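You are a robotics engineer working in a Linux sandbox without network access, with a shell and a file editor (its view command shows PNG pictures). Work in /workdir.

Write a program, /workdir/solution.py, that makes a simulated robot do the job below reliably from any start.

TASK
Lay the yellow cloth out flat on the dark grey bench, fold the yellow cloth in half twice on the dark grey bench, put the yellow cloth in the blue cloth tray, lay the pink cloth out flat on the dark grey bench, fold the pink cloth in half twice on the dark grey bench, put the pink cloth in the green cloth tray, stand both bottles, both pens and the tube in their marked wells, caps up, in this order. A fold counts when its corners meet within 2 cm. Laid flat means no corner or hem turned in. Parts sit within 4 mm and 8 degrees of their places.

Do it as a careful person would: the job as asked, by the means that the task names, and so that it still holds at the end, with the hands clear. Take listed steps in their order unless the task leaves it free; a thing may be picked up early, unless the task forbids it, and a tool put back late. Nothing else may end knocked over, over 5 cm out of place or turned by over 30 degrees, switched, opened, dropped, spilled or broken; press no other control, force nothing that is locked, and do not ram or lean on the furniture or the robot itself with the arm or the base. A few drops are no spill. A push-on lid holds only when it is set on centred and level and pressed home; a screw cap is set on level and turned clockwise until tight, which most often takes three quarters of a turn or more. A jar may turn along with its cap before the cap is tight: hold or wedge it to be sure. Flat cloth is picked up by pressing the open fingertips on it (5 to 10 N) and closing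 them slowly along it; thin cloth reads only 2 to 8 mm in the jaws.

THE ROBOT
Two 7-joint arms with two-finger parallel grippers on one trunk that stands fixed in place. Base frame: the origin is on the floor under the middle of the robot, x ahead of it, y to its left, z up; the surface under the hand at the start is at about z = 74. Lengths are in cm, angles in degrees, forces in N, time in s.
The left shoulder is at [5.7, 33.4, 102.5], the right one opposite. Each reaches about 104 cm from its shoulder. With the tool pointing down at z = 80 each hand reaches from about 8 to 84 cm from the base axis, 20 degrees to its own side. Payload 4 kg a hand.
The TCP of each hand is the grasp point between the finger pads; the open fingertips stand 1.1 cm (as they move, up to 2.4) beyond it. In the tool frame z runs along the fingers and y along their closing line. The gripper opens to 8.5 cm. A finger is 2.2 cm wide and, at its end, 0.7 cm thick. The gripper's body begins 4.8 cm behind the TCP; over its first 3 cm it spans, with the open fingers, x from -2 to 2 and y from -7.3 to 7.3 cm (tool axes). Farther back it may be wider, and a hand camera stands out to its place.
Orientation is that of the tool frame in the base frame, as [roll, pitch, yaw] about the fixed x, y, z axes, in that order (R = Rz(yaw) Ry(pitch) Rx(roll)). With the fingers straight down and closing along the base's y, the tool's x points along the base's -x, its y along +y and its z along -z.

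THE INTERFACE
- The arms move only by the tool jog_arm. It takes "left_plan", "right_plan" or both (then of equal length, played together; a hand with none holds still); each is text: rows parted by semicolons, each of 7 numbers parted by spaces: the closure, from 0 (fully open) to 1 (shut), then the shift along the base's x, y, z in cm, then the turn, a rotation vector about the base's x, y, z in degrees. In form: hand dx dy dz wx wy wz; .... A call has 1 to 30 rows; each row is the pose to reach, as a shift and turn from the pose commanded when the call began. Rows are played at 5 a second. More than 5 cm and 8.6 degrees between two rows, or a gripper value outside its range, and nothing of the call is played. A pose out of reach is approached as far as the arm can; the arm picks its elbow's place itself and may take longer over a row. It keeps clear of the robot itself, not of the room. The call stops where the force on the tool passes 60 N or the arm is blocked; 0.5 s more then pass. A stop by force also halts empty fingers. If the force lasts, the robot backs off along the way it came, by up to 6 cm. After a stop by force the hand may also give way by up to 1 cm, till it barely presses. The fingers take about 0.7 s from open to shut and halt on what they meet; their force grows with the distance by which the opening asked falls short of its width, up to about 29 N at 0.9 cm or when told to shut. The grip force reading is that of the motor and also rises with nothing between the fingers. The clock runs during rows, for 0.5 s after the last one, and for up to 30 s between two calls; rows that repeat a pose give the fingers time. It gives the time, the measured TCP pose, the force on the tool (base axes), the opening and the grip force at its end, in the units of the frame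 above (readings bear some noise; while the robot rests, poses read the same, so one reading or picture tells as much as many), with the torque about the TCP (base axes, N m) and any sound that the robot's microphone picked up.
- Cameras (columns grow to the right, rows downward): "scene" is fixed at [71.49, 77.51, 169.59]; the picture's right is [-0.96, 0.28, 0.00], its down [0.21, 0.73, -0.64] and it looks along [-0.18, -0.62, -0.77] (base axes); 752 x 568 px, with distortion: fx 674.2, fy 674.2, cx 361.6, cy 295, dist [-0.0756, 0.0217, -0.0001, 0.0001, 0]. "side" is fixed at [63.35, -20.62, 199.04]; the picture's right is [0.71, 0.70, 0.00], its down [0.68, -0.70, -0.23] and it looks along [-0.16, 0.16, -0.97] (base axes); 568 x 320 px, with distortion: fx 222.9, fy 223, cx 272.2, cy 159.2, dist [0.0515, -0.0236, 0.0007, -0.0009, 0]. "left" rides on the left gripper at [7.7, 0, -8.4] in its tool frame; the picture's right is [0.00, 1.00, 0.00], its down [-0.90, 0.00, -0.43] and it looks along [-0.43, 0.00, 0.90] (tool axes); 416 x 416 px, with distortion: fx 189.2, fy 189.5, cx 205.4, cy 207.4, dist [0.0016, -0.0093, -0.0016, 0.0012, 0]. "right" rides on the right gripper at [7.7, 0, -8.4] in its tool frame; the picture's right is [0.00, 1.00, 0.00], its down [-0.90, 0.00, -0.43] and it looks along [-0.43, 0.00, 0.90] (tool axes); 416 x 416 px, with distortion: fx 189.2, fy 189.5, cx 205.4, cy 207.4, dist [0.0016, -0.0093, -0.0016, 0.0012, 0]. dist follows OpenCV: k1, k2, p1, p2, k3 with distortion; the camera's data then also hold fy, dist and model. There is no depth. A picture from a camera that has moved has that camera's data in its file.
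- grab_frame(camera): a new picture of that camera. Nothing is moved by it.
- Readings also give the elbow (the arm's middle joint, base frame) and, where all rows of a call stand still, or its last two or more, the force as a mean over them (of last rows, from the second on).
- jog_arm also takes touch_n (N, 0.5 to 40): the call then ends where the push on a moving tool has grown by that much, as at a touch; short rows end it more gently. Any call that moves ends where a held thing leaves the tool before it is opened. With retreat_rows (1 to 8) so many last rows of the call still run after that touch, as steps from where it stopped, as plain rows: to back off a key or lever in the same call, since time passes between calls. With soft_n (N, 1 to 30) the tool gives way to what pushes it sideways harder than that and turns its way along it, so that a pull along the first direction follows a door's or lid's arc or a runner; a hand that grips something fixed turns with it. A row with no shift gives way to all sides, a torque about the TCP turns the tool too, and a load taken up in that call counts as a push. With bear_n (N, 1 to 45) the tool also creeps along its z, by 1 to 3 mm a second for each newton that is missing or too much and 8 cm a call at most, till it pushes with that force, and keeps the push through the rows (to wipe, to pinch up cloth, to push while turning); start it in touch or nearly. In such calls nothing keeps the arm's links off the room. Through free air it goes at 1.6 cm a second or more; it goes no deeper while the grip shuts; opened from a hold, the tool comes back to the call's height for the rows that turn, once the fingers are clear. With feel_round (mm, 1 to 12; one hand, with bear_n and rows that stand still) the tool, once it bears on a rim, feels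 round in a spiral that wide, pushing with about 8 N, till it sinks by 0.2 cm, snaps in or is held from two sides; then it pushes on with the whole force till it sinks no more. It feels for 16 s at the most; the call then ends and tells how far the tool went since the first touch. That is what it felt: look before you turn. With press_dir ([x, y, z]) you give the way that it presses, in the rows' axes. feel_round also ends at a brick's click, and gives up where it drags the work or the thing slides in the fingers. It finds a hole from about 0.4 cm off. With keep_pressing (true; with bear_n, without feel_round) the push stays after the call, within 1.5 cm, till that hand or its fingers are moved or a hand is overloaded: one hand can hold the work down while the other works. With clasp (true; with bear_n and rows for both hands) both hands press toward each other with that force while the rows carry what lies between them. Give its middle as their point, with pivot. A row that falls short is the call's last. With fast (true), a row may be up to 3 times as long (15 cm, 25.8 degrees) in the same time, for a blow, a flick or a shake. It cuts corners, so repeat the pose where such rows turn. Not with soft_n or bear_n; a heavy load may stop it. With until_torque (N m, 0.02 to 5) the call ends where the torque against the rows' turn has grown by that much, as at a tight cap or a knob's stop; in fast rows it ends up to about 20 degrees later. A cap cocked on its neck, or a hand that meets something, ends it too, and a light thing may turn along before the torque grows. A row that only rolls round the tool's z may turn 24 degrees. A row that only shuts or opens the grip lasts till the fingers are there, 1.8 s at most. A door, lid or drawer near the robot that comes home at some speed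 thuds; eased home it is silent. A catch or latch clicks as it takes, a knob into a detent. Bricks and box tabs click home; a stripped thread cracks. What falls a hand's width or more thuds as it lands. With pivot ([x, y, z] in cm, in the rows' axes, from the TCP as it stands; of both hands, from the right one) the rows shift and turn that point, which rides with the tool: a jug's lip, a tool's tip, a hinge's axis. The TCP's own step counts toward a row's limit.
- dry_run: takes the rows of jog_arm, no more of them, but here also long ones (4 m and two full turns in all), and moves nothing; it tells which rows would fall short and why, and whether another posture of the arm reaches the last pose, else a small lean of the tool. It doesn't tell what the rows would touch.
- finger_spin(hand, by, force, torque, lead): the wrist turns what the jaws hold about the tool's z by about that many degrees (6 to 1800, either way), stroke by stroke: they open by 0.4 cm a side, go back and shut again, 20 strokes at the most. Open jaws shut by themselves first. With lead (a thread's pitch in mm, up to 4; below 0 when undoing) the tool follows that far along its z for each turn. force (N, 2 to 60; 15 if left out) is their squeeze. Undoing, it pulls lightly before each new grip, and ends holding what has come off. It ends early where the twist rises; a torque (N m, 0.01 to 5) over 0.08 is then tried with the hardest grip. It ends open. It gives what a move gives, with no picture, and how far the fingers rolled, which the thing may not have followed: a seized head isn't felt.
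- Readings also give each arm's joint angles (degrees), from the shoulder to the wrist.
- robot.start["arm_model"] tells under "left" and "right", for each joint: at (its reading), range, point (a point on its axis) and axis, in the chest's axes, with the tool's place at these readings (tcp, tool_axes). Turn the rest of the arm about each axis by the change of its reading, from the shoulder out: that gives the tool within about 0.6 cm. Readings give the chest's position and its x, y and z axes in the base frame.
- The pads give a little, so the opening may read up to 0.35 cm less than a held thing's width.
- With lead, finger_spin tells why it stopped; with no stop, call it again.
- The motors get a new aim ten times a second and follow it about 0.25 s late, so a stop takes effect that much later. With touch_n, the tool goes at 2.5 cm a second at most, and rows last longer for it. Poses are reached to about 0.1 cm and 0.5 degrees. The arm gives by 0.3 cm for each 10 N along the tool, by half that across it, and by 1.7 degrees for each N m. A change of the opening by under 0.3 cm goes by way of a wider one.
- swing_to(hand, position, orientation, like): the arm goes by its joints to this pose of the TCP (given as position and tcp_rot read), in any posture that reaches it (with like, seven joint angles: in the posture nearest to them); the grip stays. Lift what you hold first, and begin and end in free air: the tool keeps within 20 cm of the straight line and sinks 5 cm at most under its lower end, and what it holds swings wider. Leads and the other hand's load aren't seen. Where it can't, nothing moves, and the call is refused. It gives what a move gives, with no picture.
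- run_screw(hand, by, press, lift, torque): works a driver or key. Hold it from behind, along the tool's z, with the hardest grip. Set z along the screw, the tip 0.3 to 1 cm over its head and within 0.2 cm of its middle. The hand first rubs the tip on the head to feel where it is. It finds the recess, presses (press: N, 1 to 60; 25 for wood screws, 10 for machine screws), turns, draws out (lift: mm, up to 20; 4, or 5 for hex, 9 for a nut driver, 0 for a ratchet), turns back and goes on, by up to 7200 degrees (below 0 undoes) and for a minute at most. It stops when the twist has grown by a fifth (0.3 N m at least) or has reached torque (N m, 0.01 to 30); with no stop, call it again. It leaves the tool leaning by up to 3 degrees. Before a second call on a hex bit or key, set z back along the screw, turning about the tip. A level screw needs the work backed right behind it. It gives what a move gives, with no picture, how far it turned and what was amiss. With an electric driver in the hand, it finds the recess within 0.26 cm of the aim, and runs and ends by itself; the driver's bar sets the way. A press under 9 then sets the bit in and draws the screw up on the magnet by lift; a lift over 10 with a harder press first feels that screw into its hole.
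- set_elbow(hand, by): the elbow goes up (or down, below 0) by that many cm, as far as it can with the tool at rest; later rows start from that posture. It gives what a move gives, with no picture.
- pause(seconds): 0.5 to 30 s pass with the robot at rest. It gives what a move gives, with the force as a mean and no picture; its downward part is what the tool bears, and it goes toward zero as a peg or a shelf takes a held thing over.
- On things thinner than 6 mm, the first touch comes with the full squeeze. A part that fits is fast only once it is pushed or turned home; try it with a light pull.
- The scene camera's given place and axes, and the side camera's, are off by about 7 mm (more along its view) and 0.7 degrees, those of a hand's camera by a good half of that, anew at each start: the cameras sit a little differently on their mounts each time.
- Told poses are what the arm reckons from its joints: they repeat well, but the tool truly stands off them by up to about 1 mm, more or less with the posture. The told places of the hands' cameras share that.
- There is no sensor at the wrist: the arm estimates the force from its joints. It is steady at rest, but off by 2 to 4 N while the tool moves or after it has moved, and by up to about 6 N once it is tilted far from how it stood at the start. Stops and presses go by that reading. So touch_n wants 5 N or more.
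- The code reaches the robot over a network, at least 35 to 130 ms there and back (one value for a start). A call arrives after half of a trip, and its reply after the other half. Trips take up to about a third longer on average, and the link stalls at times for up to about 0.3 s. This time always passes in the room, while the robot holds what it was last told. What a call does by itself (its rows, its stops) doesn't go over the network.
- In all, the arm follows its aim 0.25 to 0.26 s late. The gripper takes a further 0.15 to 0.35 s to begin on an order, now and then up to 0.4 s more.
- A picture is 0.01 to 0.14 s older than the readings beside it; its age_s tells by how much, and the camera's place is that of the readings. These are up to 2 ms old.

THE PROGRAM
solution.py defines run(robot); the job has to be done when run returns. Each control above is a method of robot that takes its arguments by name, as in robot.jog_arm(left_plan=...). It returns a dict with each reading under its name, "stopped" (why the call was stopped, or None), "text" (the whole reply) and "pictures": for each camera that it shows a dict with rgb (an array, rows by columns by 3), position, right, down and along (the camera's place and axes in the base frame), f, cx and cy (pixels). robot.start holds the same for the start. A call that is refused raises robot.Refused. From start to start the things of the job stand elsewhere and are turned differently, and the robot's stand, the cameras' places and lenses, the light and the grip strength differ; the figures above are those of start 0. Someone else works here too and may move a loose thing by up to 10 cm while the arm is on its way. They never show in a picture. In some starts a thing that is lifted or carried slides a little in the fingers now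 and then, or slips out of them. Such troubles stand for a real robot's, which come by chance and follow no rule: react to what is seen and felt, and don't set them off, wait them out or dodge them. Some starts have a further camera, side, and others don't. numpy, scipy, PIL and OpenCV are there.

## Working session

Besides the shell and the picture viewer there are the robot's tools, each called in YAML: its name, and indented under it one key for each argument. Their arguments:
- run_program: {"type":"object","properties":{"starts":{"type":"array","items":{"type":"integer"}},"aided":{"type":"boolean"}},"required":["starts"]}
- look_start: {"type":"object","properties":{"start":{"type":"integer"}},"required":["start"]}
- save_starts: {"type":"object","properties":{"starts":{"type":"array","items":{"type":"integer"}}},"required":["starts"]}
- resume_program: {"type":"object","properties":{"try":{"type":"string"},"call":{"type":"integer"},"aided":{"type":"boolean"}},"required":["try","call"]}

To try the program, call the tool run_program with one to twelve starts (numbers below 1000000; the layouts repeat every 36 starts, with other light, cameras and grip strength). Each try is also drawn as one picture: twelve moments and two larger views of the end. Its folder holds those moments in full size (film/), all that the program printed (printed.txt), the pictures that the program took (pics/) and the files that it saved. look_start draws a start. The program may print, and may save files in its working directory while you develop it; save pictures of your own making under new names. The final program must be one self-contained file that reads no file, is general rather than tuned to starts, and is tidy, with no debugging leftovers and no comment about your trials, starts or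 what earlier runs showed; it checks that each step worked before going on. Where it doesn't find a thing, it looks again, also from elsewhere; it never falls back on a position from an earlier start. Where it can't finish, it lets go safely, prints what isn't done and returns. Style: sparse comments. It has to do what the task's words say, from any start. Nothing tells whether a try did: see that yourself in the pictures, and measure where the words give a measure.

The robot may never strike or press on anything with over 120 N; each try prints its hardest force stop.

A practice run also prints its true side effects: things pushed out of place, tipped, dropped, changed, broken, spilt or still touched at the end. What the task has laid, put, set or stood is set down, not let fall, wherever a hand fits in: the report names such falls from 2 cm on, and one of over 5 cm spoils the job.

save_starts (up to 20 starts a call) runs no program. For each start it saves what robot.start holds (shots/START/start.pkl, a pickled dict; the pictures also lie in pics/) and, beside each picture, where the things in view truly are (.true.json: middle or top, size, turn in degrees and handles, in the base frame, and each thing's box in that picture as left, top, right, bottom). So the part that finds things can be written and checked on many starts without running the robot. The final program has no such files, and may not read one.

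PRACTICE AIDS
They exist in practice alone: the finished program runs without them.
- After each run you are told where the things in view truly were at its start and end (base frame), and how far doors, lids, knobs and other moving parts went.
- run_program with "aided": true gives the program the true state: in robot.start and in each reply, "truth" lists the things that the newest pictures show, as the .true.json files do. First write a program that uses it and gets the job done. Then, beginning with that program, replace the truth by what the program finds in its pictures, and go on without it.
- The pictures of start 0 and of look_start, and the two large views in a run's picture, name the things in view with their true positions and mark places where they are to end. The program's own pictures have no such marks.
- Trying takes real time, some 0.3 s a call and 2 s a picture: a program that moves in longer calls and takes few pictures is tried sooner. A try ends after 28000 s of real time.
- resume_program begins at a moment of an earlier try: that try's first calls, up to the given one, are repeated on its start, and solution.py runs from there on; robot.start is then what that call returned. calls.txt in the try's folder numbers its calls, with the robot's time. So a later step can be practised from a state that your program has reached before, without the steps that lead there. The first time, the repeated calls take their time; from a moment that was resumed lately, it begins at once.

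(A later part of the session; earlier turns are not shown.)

```bash
cd /workdir; cat src/60_kit.py
```

```text
# ---------------------------------------------------------------- the kit

KIT_YAWS = range(-15, 286, 15)
PROBES = [(0, 0), (0.3, 0), (-0.3, 0), (0, 0.25), (0, -0.25), (0.6, 0), (-0.6, 0), (0.9, 0), (-0.9, 0)]
Grip = namedtuple("Grip", "height yaw tilt end_yaw end_tilt")


def grip_pose(item, grip):
    """The open hand round the thing; it leans only about its closing line, so that the pads lie along the thing."""
    width = 2 * item.kind.body.radius
    if item.standing:
        q = pose(np.zeros(3), grip.yaw, grip.tilt * heading(grip.yaw))
        q = q.but(p=item.foot + grip.height * UP - q.axes[:, 2])
    else:
        yaw = wrap(bearing(item.axis), grip.yaw, 180)
        q = touching((item.foot + grip.height * item.axis)[:2], yaw, grip.tilt * heading(yaw), width, BENCH + max(0.15, width / 2 - 1.2))
    return q.but(grip=closure(width + 2.4))


def end_pose(item, grip, foot):
    """The hand with the thing's foot at its new place."""
    start = grip_pose(item, grip)
    yaw = start.yaw + grip.end_yaw - grip.yaw if grip.end_tilt == grip.tilt and not item.standing else grip.end_yaw
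    q = pose(np.zeros(3), yaw, grip.end_tilt * heading(yaw), closure(2 * item.kind.body.radius + 1.2))
    return q.but(p=foot - q.axes @ start.axes.T @ (item.foot - start.p))


class Kit:
    """The bottles, the pens and the tube, all handled by the left hand."""

    hand = "left"

    def __init__(self, rig):
        self.rig = rig
        self.block, self.measured = None, False
        self.items, self.placed = {}, []
        self.taken = None

    @property
    def empty(self):
        return [kind for kind in KIT if kind not in self.placed]

    def in_well(self, kind):
        return Item(kind, at(self.block.place(kind.well), WELL_FLOOR), UP)

    def obstacles(self, but=None):
        things = [self.in_well(kind) if kind in self.placed else self.items.get(kind) for kind in KIT if kind is not but]
        return np.concatenate([thing.spheres() for thing in [self.block, *things] if thing] + [np.zeros((0, 4))])

    def raised(self, q, load=0.0):
        """The pose, high enough for the hand and a load that hangs so far below it to pass over the kit."""
        top = max([BENCH + 9.5] + [WELL_FLOOR + kind.cap.high for kind in self.placed])
        under = max(load, (q.p[2] - q.spheres()[:, 2] + q.spheres()[:, 3]).max())
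        return q.but(p=at(q.p, max(q.p[2], top + 1.5 + under)))

    def way_to(self, q, load=0.0):
        here = self.rig.pose(self.hand)
        ends = [self.raised(here, load), self.raised(q, load)]
        return [reaching(self.hand, end.but(p=at(end.p, max(e.p[2] for e in ends)))) for end in ends] + [q]

    def go(self, q, load=0.0):
        way = self.way_to(q, load)
        if self.rig.move({self.hand: way}) and not (load and self.rig.width(self.hand) < 0.5):
            self.rig.travel({self.hand: way[1]})
            self.rig.travel({self.hand: q})

    # ---- looking

    def view_of(self, xy, yaw, height, load=0.0):
        """A picture from about straight above a place."""
        q = pose(at(xy + 7.7 * heading(yaw), BENCH + height), yaw, grip=self.rig.grip[self.hand] if load else 0)
        self.go(reaching(self.hand, q), load)
        return self.rig.look(self.hand)

    def search(self, find, last=None):
        """Looks from place after place, first round where it last was, till find gives something for the views."""
        places = [(46, 22, 170), (46, 40, 120), (66, 36, 200), (66, 16, 150), (34, 30, 200), (44, 2, 120)]
        views = []
        for x, y, yaw in ([] if last is None else [(*last[:2], 150)]) + places:
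            views.append(self.view_of(np.array([x, y]), yaw, 30))
            found = find(views)
            if found:
                return found
        return None

    def locate(self, kind, views=(), last=None):
        item = find_item(kind, views, self.block) or self.search(lambda views: find_item(kind, views, self.block), last)
        if not item:
            raise Trouble(f"the {kind.name} was not found")
        self.items[kind] = item

    def locate_all(self, views):
        self.block = find_block(views, self.empty) or self.search(lambda views: find_block(views, self.empty))
        if not self.block:
            raise Trouble("the kit block was not found")
        for kind in KIT:
            self.locate(kind, views)

    def measure(self, load=0.0):
        """Finds the block's exact place; the first time from two sides, which also trues the camera."""
        rig, hand = self.rig, self.hand
        for attempt in range(3):
            near = float(np.clip(rig.pose(hand).yaw, 110, 230)) if attempt == 0 else 100 + 50 * attempt
            views = [self.view_of(self.block.middle, yaw, 20 + 6 * attempt + load, load) for yaw in ([near] if self.measured else [75, 250])]
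            for rough in (self.block, None):
                rough = rough or find_block(views, self.empty)
                block, mount = fit_block(views, rough, self.empty, rig.mount[hand], not self.measured) if rough else (None, None)
                if block:
                    self.block, rig.mount[hand], self.measured = block, mount, True
                    log("TRUE block", rig.thing("kit block") and [rig.thing("kit block")[k] for k in ("centre", "yaw")])  #D
                    return views
        raise Trouble("the wells were not found")

    # ---- choosing a grip

    def crowding(self, q, obstacles):
        spheres = q.spheres()
        room = min(gap(spheres, obstacles), (spheres[10:, 2] - spheres[10:, 3]).min() - BENCH)
        return math.inf if room < -0.3 else 4 * max(0, 1.2 - room) ** 2

    def grips(self, item, foot, upright):
        """The ways to take the thing and to set it down, cheapest first."""
        obstacles = self.obstacles(but=item.kind)
        if item.standing:
            starts = [(yaw, tilt, tilt) for tilt in range(-40, 41, 10) for yaw in KIT_YAWS]
        else:
            yaws = [yaw for yaw in bearing(item.axis) + np.arange(-360, 541, 180) if KIT_YAWS[0] - 20 < yaw < KIT_YAWS[-1] + 15]
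            starts = [(yaw, -side * tilt, side * (90 * upright - tilt)) for yaw in yaws for tilt in (45, 38, 30, 20, 10, 0)
                      for side in [np.sign(heading(yaw) @ item.axis[:2])]]

        heights = (6.0, 8.5, 11.0) if item.kind.cap.high > 12 else (5.7, 6.8)

        def cost(q):
            if not (in_reach(self.hand, q) and in_reach(self.hand, self.raised(q, 7))):
                return math.inf
            return self.crowding(q, obstacles) + norm(q.lean) / 25 + (abs(q.yaw - 146) / 110) ** 2 + max(0, 34 - norm(q.wrist - SHOULDER[self.hand])) / 6

        found, ends = [], {}
        for height, (yaw, tilt, end_tilt) in itertools.product(heights, starts):
            first = cost(grip_pose(item, Grip(height, yaw, tilt, 0, 0))) + 0.25 * (height - heights[0])
            for end_yaw in (KIT_YAWS if upright else [yaw]) if first < math.inf else ():
                grip, end = Grip(height, yaw, tilt, end_yaw, end_tilt), (height, end_yaw, end_tilt)
                if end not in ends:
                    ends[end] = cost(end_pose(item, grip, foot))
                found.append((first + ends[end] + abs(end_yaw - yaw) / 150, grip))
        self.costs = sorted(found)[:1]  #D
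        return [grip for total, grip in sorted(found) if total < math.inf]

    def plan(self, item, foot, upright):
        tried = []
        for grip in self.grips(item, foot, upright):
            if all(np.abs(np.subtract(grip, other))[1:].sum() > 25 for other in tried):
                start, end = grip_pose(item, grip), end_pose(item, grip, foot)
                if self.rig.can_follow(self.hand, self.way_to(start) + [self.raised(start, 9), reaching(self.hand, self.raised(end, 9)), end]):
                    log("GRIP", item.kind.name, np.array(grip, float), "tried", len(tried))  #D
                    return grip
                tried.append(grip)
                if len(tried) > 40:
                    break
        raise Trouble(f"the hand has no way to take the {item.kind.name}")

    # ---- moves

    def holds(self, kind):
        return -0.6 < self.rig.width(self.hand) - 2 * kind.body.radius < 0.3

    def release(self, kind):
        rig, hand = self.rig, self.hand
        self.taken = None
        rig.play({hand: [rig.pose(hand).but(grip=closure(2 * kind.body.radius + 1.2))] * 3})
        rig.move({hand: reaching(hand, self.raised(rig.pose(hand)))}, step=3)

    def pick(self, kind, foot, upright):
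        """Looks again from just above the thing, grips it and lifts it; gives the grip."""
        rig, hand = self.rig, self.hand
        for _ in range(6):
            item = self.items[kind]
            grip = self.plan(item, foot, upright)
            self.go(grip_pose(item, grip).shifted([0, 0, 7]))
            view = rig.look(hand)
            seen, fit = item.refined([view])
            log("LOOK", kind.name, seen.middle, seen.axis, fit, seen.likeness([view]), "TRUE", rig.thing(kind.name) and [rig.thing(kind.name)[k] for k in ("centre", "yaw", "tilt")])  #D
            if fit < LIKELY:
                self.locate(kind, [view], item.middle)
                continue
            self.items[kind] = seen
            if norm(seen.foot - item.foot) > 0.9:
                continue
            q = grip_pose(seen, grip)
            if not rig.move({hand: [q.shifted([0, 0, 4]), q]}, step=1.2):
                rig.play({hand: [q.but(grip=g) for g in np.linspace(q.grip, 1, 6)[1:]]})
                if self.holds(kind):
                    self.taken = kind, q
                    rig.move({hand: self.raised(q, 7).but(grip=1.0)}, step=2.5)
                    if self.holds(kind):
                        return grip
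            self.release(kind)
            self.locate(kind, last=item.middle)
        raise Trouble(f"the {kind.name} could not be picked up")

    def set_down(self, kind, q):
        """Lowers the thing till it touches the bench and lets go."""
        self.go(q.but(grip=1.0).shifted([0, 0, 3.5]), load=9)
        if self.holds(kind):
            self.rig.move({self.hand: q.but(grip=1.0).shifted([0, 0, -0.1])}, step=0.4, touch_n=7)
        self.release(kind)

    def insert(self, kind, q):
        """Lowers the thing into its well, probing beside the spot while it meets the rim; tells whether it is in."""
        rig, hand = self.rig, self.hand
        rim = BLOCK_TOP - WELL_FLOOR
        q = q.but(grip=1.0)
        self.go(q.shifted([0, 0, rim + 3.5]), load=9)
        rig.call("grab_frame", camera=hand); t = rig.thing(kind.name); log("HOVER", kind.name, "well", self.block.place(kind.well), "expect z", WELL_FLOOR + rim + 3.5 + kind.cap.high / 2, "TRUE", t and [t[k] for k in ("centre", "yaw", "tilt")])  #D
        for ahead, aside in PROBES:
            if not self.holds(kind):
                return False
            spot = q.p[:2] + ahead * heading(q.yaw) + aside * heading(q.yaw + 90)
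            rig.move({hand: [q.but(p=at(spot, z)) for z in (rig.pose(hand).p[2], q.p[2] - 0.3)]}, step=0.35, touch_n=7)
            here = rig.pose(hand)
            log("INSERT", kind.name, (ahead, aside), "height", here.p[2] - q.p[2])  #D
            if here.p[2] - q.p[2] < rim - 0.9:
                return self.holds(kind)
            rig.move({hand: here.but(p=at(here.p, max(here.p[2], q.p[2] + rim) + 0.5))})
        return False

    # ---- steps

    def move_aside(self, kind, foot):
        for _ in range(3):
            item = self.items[kind]
            grip = self.pick(kind, foot, item.standing)
            item = self.items[kind]
            self.set_down(kind, end_pose(item, grip, foot))
            view = self.view_of(item._replace(foot=foot).middle[:2] - [4, 0], 150, 22)
            self.items[kind], fit = item._replace(foot=foot).refined([view])
            if fit > LIKELY:
                return
            self.locate(kind, [view], foot)
        raise Trouble(f"the {kind.name} could not be moved aside")

    def stand(self, kind):
        self.measure()
        for _ in range(6):
            grip = self.pick(kind, self.in_well(kind).foot, True)
            item = self.items[kind]
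            if not self.insert(kind, end_pose(item, grip, self.in_well(kind).foot)) and self.holds(kind):
                self.set_down(*self.taken)
                self.measure()
                continue
            self.placed.append(kind)
            self.release(kind)
            if self.stands(kind):
                return
            self.placed.pop()
            self.measure()
            if self.stands(kind):
                return self.placed.append(kind)
            self.locate(kind, last=self.block.middle)
        raise Trouble(f"the {kind.name} would not go into its well")

    def stands(self, kind):
        """Whether the well's dark mouth is filled and the thing's colour shows above it."""
        well, coloured = self.block.place(kind.well), int(kind.body.colour == "white")
        mouth = np.array([[at(well + part * kind.body.radius * heading(a), BLOCK_TOP) for a in range(0, 360, 30)] for part in (0.25, 0.6)])
        for yaw in (150, 90, 230, 30):
            view = self.view_of(well + 9 * heading(yaw + 180), yaw, 24)
            light = np.median(view.read(view.hsv[..., 2], mouth)[0])
            fit = self.in_well(kind).likeness([view])
            log("STANDS", kind.name, fit, float(light), "TRUE", self.rig.thing(kind.name) and [self.rig.thing(kind.name)[k] for k in ("centre", "tilt")])  #D
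            if light > 0.72 and fit[coloured] > -0.62:
                return True
        return False
```

```bash
cd /workdir; cat dev/t17.py; cat dev/x9.py; cat dev/r2.py; cat dev/ed.py; cat dev/lib.py; cat dev/mock.py
```

```text
import sys; sys.path.insert(0,'/workdir/dev')
from lib import *
import re
def nominal(h,w):
    d=w-SHOULDER[h]; L=norm(d); a=(42.08**2-31.45**2+L*L)/(2*L); u=unit(d)
    return SHOULDER[h]+a*u+math.sqrt(max(0,42.08**2-a*a))*unit(UP-u[2]*u)
def sd(a,b,c,d): return np.linalg.norm(np.linspace(a,b,20)[:,None]-np.linspace(c,d,20),axis=-1).min()
rx=r'([lr]) (\S+) (\S+) (\S+) y(\S+) l(\S+),(\S+) F'
ok=[]
for d in sorted(glob.glob('/workdir/runs/050*')):
    L=open(d+'/log.txt').read().splitlines(); P={}
    for i,l in enumerate(L):
        if l.startswith('#'):
            for m in re.findall(rx,l): P[{'l':'left','r':'right'}[m[0]]]=pose(list(map(float,m[1:4])),float(m[4]),list(map(float,m[5:7])))
            if len(P)<2 or 'jog' not in l: continue
            W={h:P[h].wrist for h in HANDS}; N={h:nominal(h,W[h]) for h in HANDS}
            dn=sd(N['left'],W['left'],N['right'],W['right'])
            nx=L[i+1] if i+1<len(L) else ''
            if nx.startswith('SHORT') or 'other arm' in l:
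                s=''
                if nx.startswith('SHORT'):
                    e=eval(nx[nx.index('[('):])
                    if len(e)==2: s='actual %.1f'%sd(e[0][1],W['left'],e[1][1],W['right'])+' off %s %s'%(np.round(e[0][1]-N['left']),np.round(e[1][1]-N['right']))
                print(d[-7:],l.split()[0],'nominal %.1f'%dn,s,'gap %.1f'%gap(P['left'].spheres(),P['right'].spheres()),[round(P[h].yaw) for h in HANDS],'HIT' if 'other arm' in l else '')
            else: ok.append(dn)
print(np.histogram(ok,[0,10,12,14,15,16,17,18,19,20,22,25,99]))

def corners(c):
    t = c.rig.thing(c.colour + " cloth")
    return np.array(t["own_corners"]) if t else np.zeros((4, 3))

def fold_plan(c, patch, span, apart=10.4):
    rig = c.rig
    lines = [(patch.middles[k], patch.middles[k + 2]) for k in (0, 1)]
    a, b = min(lines, key=lambda line: norm(line[1] - line[0]))
    along = unit(b - a); inset = (norm(b - a) - apart) / 2
    ends = [Spot(xy, [across(along)], True, span) for xy in (a + inset * along, b - inset * along)]
    choices = [(*c.pair_plan(spots, 180), spots) for spots in (dict(zip(HANDS, ends)), dict(zip(HANDS, ends[::-1])))]
    _, plan, spots = min(choices, key=lambda choice: choice[0])
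    c.hover(plan)
    views = {h: rig.look(h) for h in HANDS}
    shift = sum(c.to_middle(patch, views[h], spots[h]) for h in HANDS) / 2
    return {h: q.shifted(at(shift, 0)) for h, q in plan.items()}, (a + b) / 2

def run(robot):
    job, rig, c = resume(robot)
    patch = c.observe("yellow", level=BENCH + 0.4)
    k0 = corners(c)
    plan, mid = fold_plan(c, patch, SPAN)
    side = min(HANDS, key=lambda h: abs(plan[h].p[0] - k0[:, 0].mean()))
    print("open side", side, "corners", k0.tolist(), "mid", np.round(plan[side].p, 1))
    def shot(what):
        rig.look(side); k = corners(c)
        print(what, "w %.2f %.2f" % (rig.width(side), rig.width(OTHER[side])), "F", np.round(rig.force(side)), "M", rig.now[side + "_moment"], "in", np.round(np.abs(k0[:, 1] - mid[1]) - np.abs(k[:, 1] - mid[1]), 1), "z", np.round(k[:, 2] - 74, 1))
    P = dict(PRESS, bear_n=FORCE)
    rig.move({h: [q.shifted([0, 0, 4]), q.shifted([0, 0, 0.8])] for h, q in plan.items()})
    rig.play({h: [rig.pose(h)] * 6 for h in plan}, **P)
    shot("pressed")
    last = SPAN
    for w in STAGES:
        rig.play({h: [rig.pose(h).but(grip=closure(v)) for v in (*np.linspace(last, w, 4)[1:], w)] for h in plan}, **P)
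        shot("to %.1f" % w); last = w
    rig.play({h: [rig.pose(h).shifted([0, 0, UNPIN])] * 2 for h in plan})
    shot("unpinned")
    c.shut(plan, 3)
    shot("shut")
    poses = c.hang(np.zeros(2), at(mid, BENCH + 17), 180)
    shot("hanging")
    if poses and LAND:
        ways, way, lean = c.runway(poses, False, 54)
        c.carry(ways, step=2.5); shot("laid")
        c.release(HANDS, way, lean)
        c.observe("yellow", level=BENCH + 0.8)
        print(corners(c).tolist())
SPAN, FORCE, STAGES, UNPIN, LAND = 4.5, 8, (3.3, 2.2, 1.3), 0.4, True
ONLY = ("050_start11",)
import sys,re,glob,ast,numpy as np
# compact timeline per start
for d in sorted(glob.glob(f'runs/{sys.argv[1]}_start*')):
    if len(sys.argv)>2 and d.split('start')[1] not in sys.argv[2:]: continue
    out=[];n=0;t=0
    for l in open(d+'/log.txt'):
        m=re.match(r'#(\d+) \w+ \d+s t=([\d.]+)',l)
        if m: n,t=int(m[1]),float(m[2]); continue
        w=l.split()
        if not w: continue
        if w[0]=='SEEN':
            c=np.array(ast.literal_eval(l.split(' at ')[1]))
            a=int(w[3]); s=f'{a}'+('F' if 'FLAT' in l else '')+('!' if 'CUT' in l else '')
            g=lambda i,j:np.linalg.norm(c[i,:2]-c[j,:2])
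            p=min(([g(0,1),g(2,3)],[g(0,3),g(1,2)]),key=sum)
            mx=max(g(i,j) for i in range(4) for j in range(i))
            if mx<8: s+=f'(q{mx:.1f})'
            elif max(p)<8 and 300<a<480: s+=f'(h{p[0]:.1f},{p[1]:.1f})'
            out.append(s)
        elif w[0]=='ROUND': out.append('>'+(''.join('f' if x=='True' else 'p' for x in re.findall(r'True|False',l)) or 'fetch'))
        elif w[0]=='LAY': out[-1]+=('W' if w[2]=='True' else '')+('+' if w[4]=='1.0' else '-')+('X' if w[-1]=='True' else '')
        elif w[0]=='FOLD': out.append(f'\n   @{n} FOLD{1 if w[1]=="True" else 2}/{w[3]}')
        elif w[0]=='CORNER': out.append(f'c{w[1]}:{float(l.split("size")[1].split()[0]):.1f}'+('^' if float(w[-1])>0.35 else ''))
        elif w[0]=='RUNWAY': out.append('lean'+w[-1])
        elif w[0]=='EAR': out.append(f'@{n}EAR')
        elif w[0]=='CAUGHT': out.append('caught' if w[1]=='True' else 'missed')
        elif w[0]=='UNMOVED' and float(w[1])>=6: out.append('MOVED')
        elif w[0] in('CROWDED','SHORT','NOSE','STOWED','PARK'): out.append(f'{w[0]}@{n}')
        elif w[0]=='DONE': out.append(f'\n  DONE {w[2]} @{n} t={t:.0f}\n   ')
    print(d,' '.join(out),f'END@{n}')
def sub(p,a,b):
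    p='/workdir/src/'+p if '/' not in p else p
    s=open(p).read(); assert s.count(a)==1,(p,s.count(a),a); open(p,'w').write(s.replace(a,b))
def between(p,a,b,new):
    p='/workdir/src/'+p if '/' not in p else p
    s=open(p).read(); i=s.index(a); j=s.index(b,i) if b else len(s); open(p,'w').write(s[:i]+new+s[j:])
import sys,glob,json,pickle,os,numpy as np,cv2
os.chdir('/workdir/v')
exec(''.join(open(f).read() for f in sorted(glob.glob('/workdir/src/*.py'))))
def log(*a): print(*[np.round(x, 2).tolist() if isinstance(x, (np.ndarray, float)) else x for x in a])
def loadpic(f):
    p=json.load(open(f[:-4]+'.json')); p['rgb']=np.ascontiguousarray(cv2.imread(f)[...,::-1]); return p
def truth(s): return json.load(open(f'/workdir/shots/{s%36}/all.json'))
def survey(run,hand):
    vs=[View(p,h,np.zeros(6)) for h,p in pickle.load(open(f'/workdir/runs/{run}/views.pkl','rb')) if h==hand]
    return vs
def save(im,name='a'):
    cv2.imwrite(f'/workdir/v/{name}.png',im[...,::-1] if im.ndim==3 else im)
def states(run):
    """(call, colour, views, true corners) for each SEEN of a run"""
    run=glob.glob('/workdir/runs/'+run)[0]
    f=open(run+'/seen.pkl','rb'); seen=[]
    while True:
        try: seen.append(pickle.load(f))
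        except EOFError: break
    L=open(run+'/log.txt').read().splitlines()
    mounts=dict(zip(HANDS,[np.array(eval(l[6:l.index(']')+1])) for l in L if l.startswith('mount')]))
    grabs=[int(l.split()[0][1:]) for l in L if l.startswith('#') and ' grab ' in l]
    fs=sorted(glob.glob(run+'/pics/*.png'),key=lambda f:int(os.path.basename(f).split('_')[0])); fs=fs[len(fs)-len(grabs):]
    out={}
    for n,col,rim,c in seen:
        vs=[]
        for k in (n-1,n):
            if k in grabs:
                f=fs[grabs.index(k)]; h=f.split('_')[-1][:-4]
                if h in HANDS: vs.append(View(loadpic(f),h,mounts.get(h,np.zeros(6))))
        out[n]=(col,vs,c)
    return out
def crop(im,m,half=19,S=300):
    M=np.array([[-2*half/S/CELL,0,(m[1]+half-MAP_CORNER[1])/CELL],[0,-2*half/S/CELL,(m[0]+half-MAP_CORNER[0])/CELL]])
    return cv2.warpAffine(im,M,(S,S),flags=cv2.INTER_LINEAR|cv2.WARP_INVERSE_MAP)
def px(p,m,half=19,S=300): return (int((m[1]-p[1]+half)/(2*half)*S),int((m[0]-p[0]+half)/(2*half)*S))
def pics(run):
    fs=sorted(glob.glob(f'/workdir/runs/{run}/pics/*.png'),key=lambda f:int(os.path.basename(f).split('_')[0]))
    L=open(f'/workdir/runs/{run}/log.txt').read().splitlines()
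    g=[i for i,l in enumerate(L) if l.startswith('#') and ' grab ' in l]
    return fs[len(fs)-len(g):],g,L
def before(run,key):
    """(line, picture file, mount, block) for each log line that starts with key"""
    fs,g,L=pics(run); out=[]; mount=np.zeros(6); block=None
    for i,l in enumerate(L):
        if l.startswith('wells'): mount=np.array(eval(l.split('mount ')[1].split(' misses')[0])); block=Block(*eval(l.split('block ')[1].split(' mount')[0]))
        if l.startswith(key): out.append((l,fs[max(j for j,x in enumerate(g) if x<i)],mount,block))
    return out
"""Crude offline robot, only to catch exceptions and slow planning.  python3 dev/mock.py LAYOUT"""
import sys,json,pickle,os,time,numpy as np,cv2
from scipy.spatial.transform import Rotation as R
os.chdir('/workdir/v')
S={}
exec(compile(open('/workdir/solution.py').read(),'/workdir/solution.py','exec'),S)
COL={'white':(235,235,235),'blue':(40,90,200),'red':(200,45,35),'orange':(230,160,30),'black':(20,20,20),'green':(40,160,80),'yellow':(235,200,50),'pink':(235,140,155)}
class Refused(Exception): pass
class Mock:
    Refused=Refused
    def __init__(s,n):
        s.T=json.load(open(f'/workdir/shots/{n}/all.json')); st=pickle.load(open(f'/workdir/shots/{n}/start.pkl','rb'))
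        s.cam=st['pictures']['left']; s.clock=0
        s.P={h:np.array(st[h+'_position'],float) for h in ('left','right')}
        s.R={h:R.from_euler('xyz',st[h+'_tcp_rot'],degrees=True).as_matrix() for h in s.P}
        s.W={h:8.5 for h in s.P}; s.held={h:None for h in s.P}
        s.items={}
        for k in S['KIT']:
            t=s.T[k.name]; ax=np.array([0,0,1.]) if t['tilt']<45 else np.append(S['heading'](t['yaw']-90),0)
            s.items[k.name]=[k,np.array(t['centre'])-ax*k.cap.high/2,ax]
        s.cloth={c:np.array(s.T[c+' cloth']['corners'])[:,:2] for c in ('yellow','pink')}
        for c in s.cloth: s.cloth[c]=s.cloth[c].mean(0)+np.array([[-10,-6],[10,-5],[7,7],[-8,6]])
        s.stage={'yellow':0,'pink':0}
        rng=np.random.default_rng(0); s.dots=np.c_[rng.uniform(25,100,500),rng.uniform(-55,55,500),np.full(500,74.)]
        s.start=s.reply(); s.start['pictures']={h:s.pic(h) for h in s.P}
    def reply(s,**k):
        r={'stopped':None,'text':'','clock':s.clock,'pictures':{},'truth':[v for v in s.T.values()],**k}
        for h in s.P:
            r.update({h+'_position':s.P[h].tolist(),h+'_tcp_rot':R.from_matrix(s.R[h]).as_euler('xyz',degrees=True).tolist(),h+'_force':[0,0,0],h+'_moment':[0,0,0],h+'_gripper_width':s.W[h],h+'_grip_force':25 if s.held[h] else 0,h+'_joint angles':[0]*6+[146-S['SIDE'][h]*S['pose_from'](h,s.P[h],s.R[h],0).yaw],h+'_elbow':[0,0,0]})
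        return r
    def pic(s,h):
        A=s.R[h]; p=dict(s.cam); p.update(position=s.P[h]+A@[7.7,0,-8.4],right=A@[0,1,0],down=A@[-.9026,0,-.4306],along=A@[-.4306,0,.9026],rgb=None)
        v=S['View'](p,h,np.zeros(6)); im=np.full((832,832,3),80,np.uint8)
        def poly(pts,c):
            pts=np.array(pts,float).reshape(-1,3)
            if ((pts-v.place)@v.axes[:,2]).min()<2: return
            uv=v.project(pts)*2+.5
            if np.abs(uv).max()<6000: cv2.fillConvexPoly(im,cv2.convexHull(np.round(uv*8).astype(np.int32)),c,cv2.LINE_8,3)
        ring=np.array([S['heading'](a) for a in range(0,360,15)])
        for d in s.dots: poly(d+np.c_[ring[::4]*.4,np.zeros(6)],(110,110,110))
        for c in ('blue','green'):
            t=s.T[c+' cloth tray']; poly([[t['centre'][0]+a,t['centre'][1]+b,76.5] for a in(-9.75,9.75) for b in(-9.75,9.75)],COL[c])
        for c,q in s.cloth.items(): poly(np.c_[q,np.full(len(q),74.2)],COL[c])
        t=s.T['kit block']; B=S['Block'](*t['centre'][:2],t['yaw'])
        poly([[*B.place([a,b]),77] for a in(-8.5,8.5) for b in(-5.5,5.5)],COL['white'])
        for k in S['KIT']:
            poly(np.c_[B.place(k.well)+ring*(k.body.radius+.12),np.full(24,77)],(90,90,90))
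            poly([[*B.place(np.add(k.well,[a,b-k.body.radius-.8])),77] for a in(-2,2) for b in(-.45,.45)],COL[k.body.colour])
        for k,f,ax in sorted(s.items.values(),key=lambda i:-np.linalg.norm(i[1]-v.place)):
            u=S['unit'](np.cross(ax,[1,.1,.1])); rr=ring@[u,np.cross(ax,u)]
            for part in (k.body,k.cap):
                poly([f+ax*z+rr*part.radius for z in(max(part.low,2.5*(ax[2]>.9 and f[2]>74.3)),part.high)],(95,95,95) if part.colour=='white' else COL[part.colour])
                if ax[2]>.5: poly(f+ax*part.high+rr*part.radius,COL[part.colour])
        p['rgb']=cv2.resize(im,(416,416),interpolation=cv2.INTER_AREA); return p
    def grab_frame(s,camera): s.clock+=.1; return s.reply(pictures={camera:s.pic(camera)} if camera in s.P else {})
    def swing_to(s,hand,position,orientation,like=None):
        s.P[hand]=np.array(position,float); s.R[hand]=R.from_euler('xyz',orientation,degrees=True).as_matrix(); print('swing',hand); return s.reply()
    def dry_run(s,**k): return s.reply()
    def pause(s,seconds): s.clock+=seconds; return s.reply()
    def jog_arm(s,**k):
        plans={h:np.array([r.split() for r in k[h+'_plan'].split(';')],float) for h in s.P if h+'_plan' in k}
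        assert len({len(p) for p in plans.values()})==1,'unequal'
        s.clock+=.2*len(next(iter(plans.values())))+.5
        for h,rows in plans.items():
            assert len(rows)<=30 and np.isfinite(rows).all() and rows[:,0].min()>=0 and rows[:,0].max()<=1
            p0,R0=s.P[h].copy(),s.R[h].copy()
            for r in rows:
                p,A=p0+r[1:4],R.from_rotvec(r[4:],degrees=True).as_matrix()@R0
                if 'bear_n' in k: p[2]=74+S['tip_length'](8.5*(1-r[0])) if not isinstance(s.held[h],tuple) else p[2]
                else: assert np.linalg.norm(p-s.P[h])<=(15 if k.get('fast') else 5.001),('step',np.linalg.norm(p-s.P[h]))
                assert np.degrees(R.from_matrix(A@s.R[h].T).magnitude())<=8.6,'turn'
                if np.linalg.norm(p-30.95*A[:,2]-S['SHOULDER'][h])>72.5: print('OUT OF REACH',h,p)
                s.P[h],s.R[h]=p,A; w=8.5*(1-r[0]); H=s.held[h]
                if isinstance(H,tuple):
                    it=s.items[H[0]]; it[1],it[2]=p+A@H[1],A@H[2]
                    if w>2*it[0].body.radius+.3:
                        s.held[h]=None; print('  released',H[0],it[1].round(2),it[2].round(2))
                    else: w=2*it[0].body.radius
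                elif H:
                    if w>1.5:
                        s.held[h]=None
                        if not any(s.held.values()): s.next(H,p)
                    else: w=.3
                else:
                    for n,(kd,f,ax) in s.items.items():
                        d=p-f; t=d@ax
                        if 0<t<kd.cap.high and np.linalg.norm(d-t*ax)<3 and abs((d-t*ax)@A[:,1])<1 and w<2*kd.body.radius: s.held[h]=(n,A.T@(f-p),A.T@ax); w=2*kd.body.radius
                    for c,q in s.cloth.items():
                        if not s.held[h] and w<.3 and np.ptp(rows[:,0])>.03 and np.abs(rows[:,1:3]).max()<.3 and p[2]<79 and cv2.pointPolygonTest(q.astype(np.float32),tuple(p[:2]),True)>-1: s.held[h]=c; w=.3; s.hands=sum(map(bool,s.held.values()))
                s.W[h]=w
        if len(plans)==2 or True:
            g=S['gap'](*(S['pose_from'](h,s.P[h],s.R[h],1-s.W[h]/8.5).spheres() for h in s.P))
            if g<0: print('HANDS TOUCH',round(g,2),s.P)
        return s.reply()
    def next(s,c,p):
        m=(s.P['left']+s.P['right'])[:2]/2; sq=lambda a,b,t=0:np.array([[-a,-b],[a,-b],[a,b],[-a,b]])/2@R.from_euler('z',t,degrees=True).as_matrix()[:2,:2]
        if s.hands==1:
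            s.cloth[c]=s.cloth[c]-s.cloth[c].mean(0)+p[:2]+([0,7.5] if s.stage[c]>3 else [0,5])
        else:
            s.stage[c]+=1; n=s.stage[c]; z=np.array([48,m[1]+5*(n>4)])
            s.cloth[c]={1:z+[[-10,-11],[12,-11],[12,9],[0,12],[-5,5]],2:z+[[-10,-13.7],[12,-13.7],[12,13.7],[-3,13.7]],3:z+sq(27.5,27.5,3),4:z+sq(13.7,27.5,2)}.get(n,z+sq(13.7,13.7,2))
        print('  cloth',c,'stage',s.stage[c],s.cloth[c].mean(0).round(1))
m=Mock(int(sys.argv[1])); t=time.time()
S['run'](m); print('done clock %.0f real %.0f'%(m.clock,time.time()-t))
```

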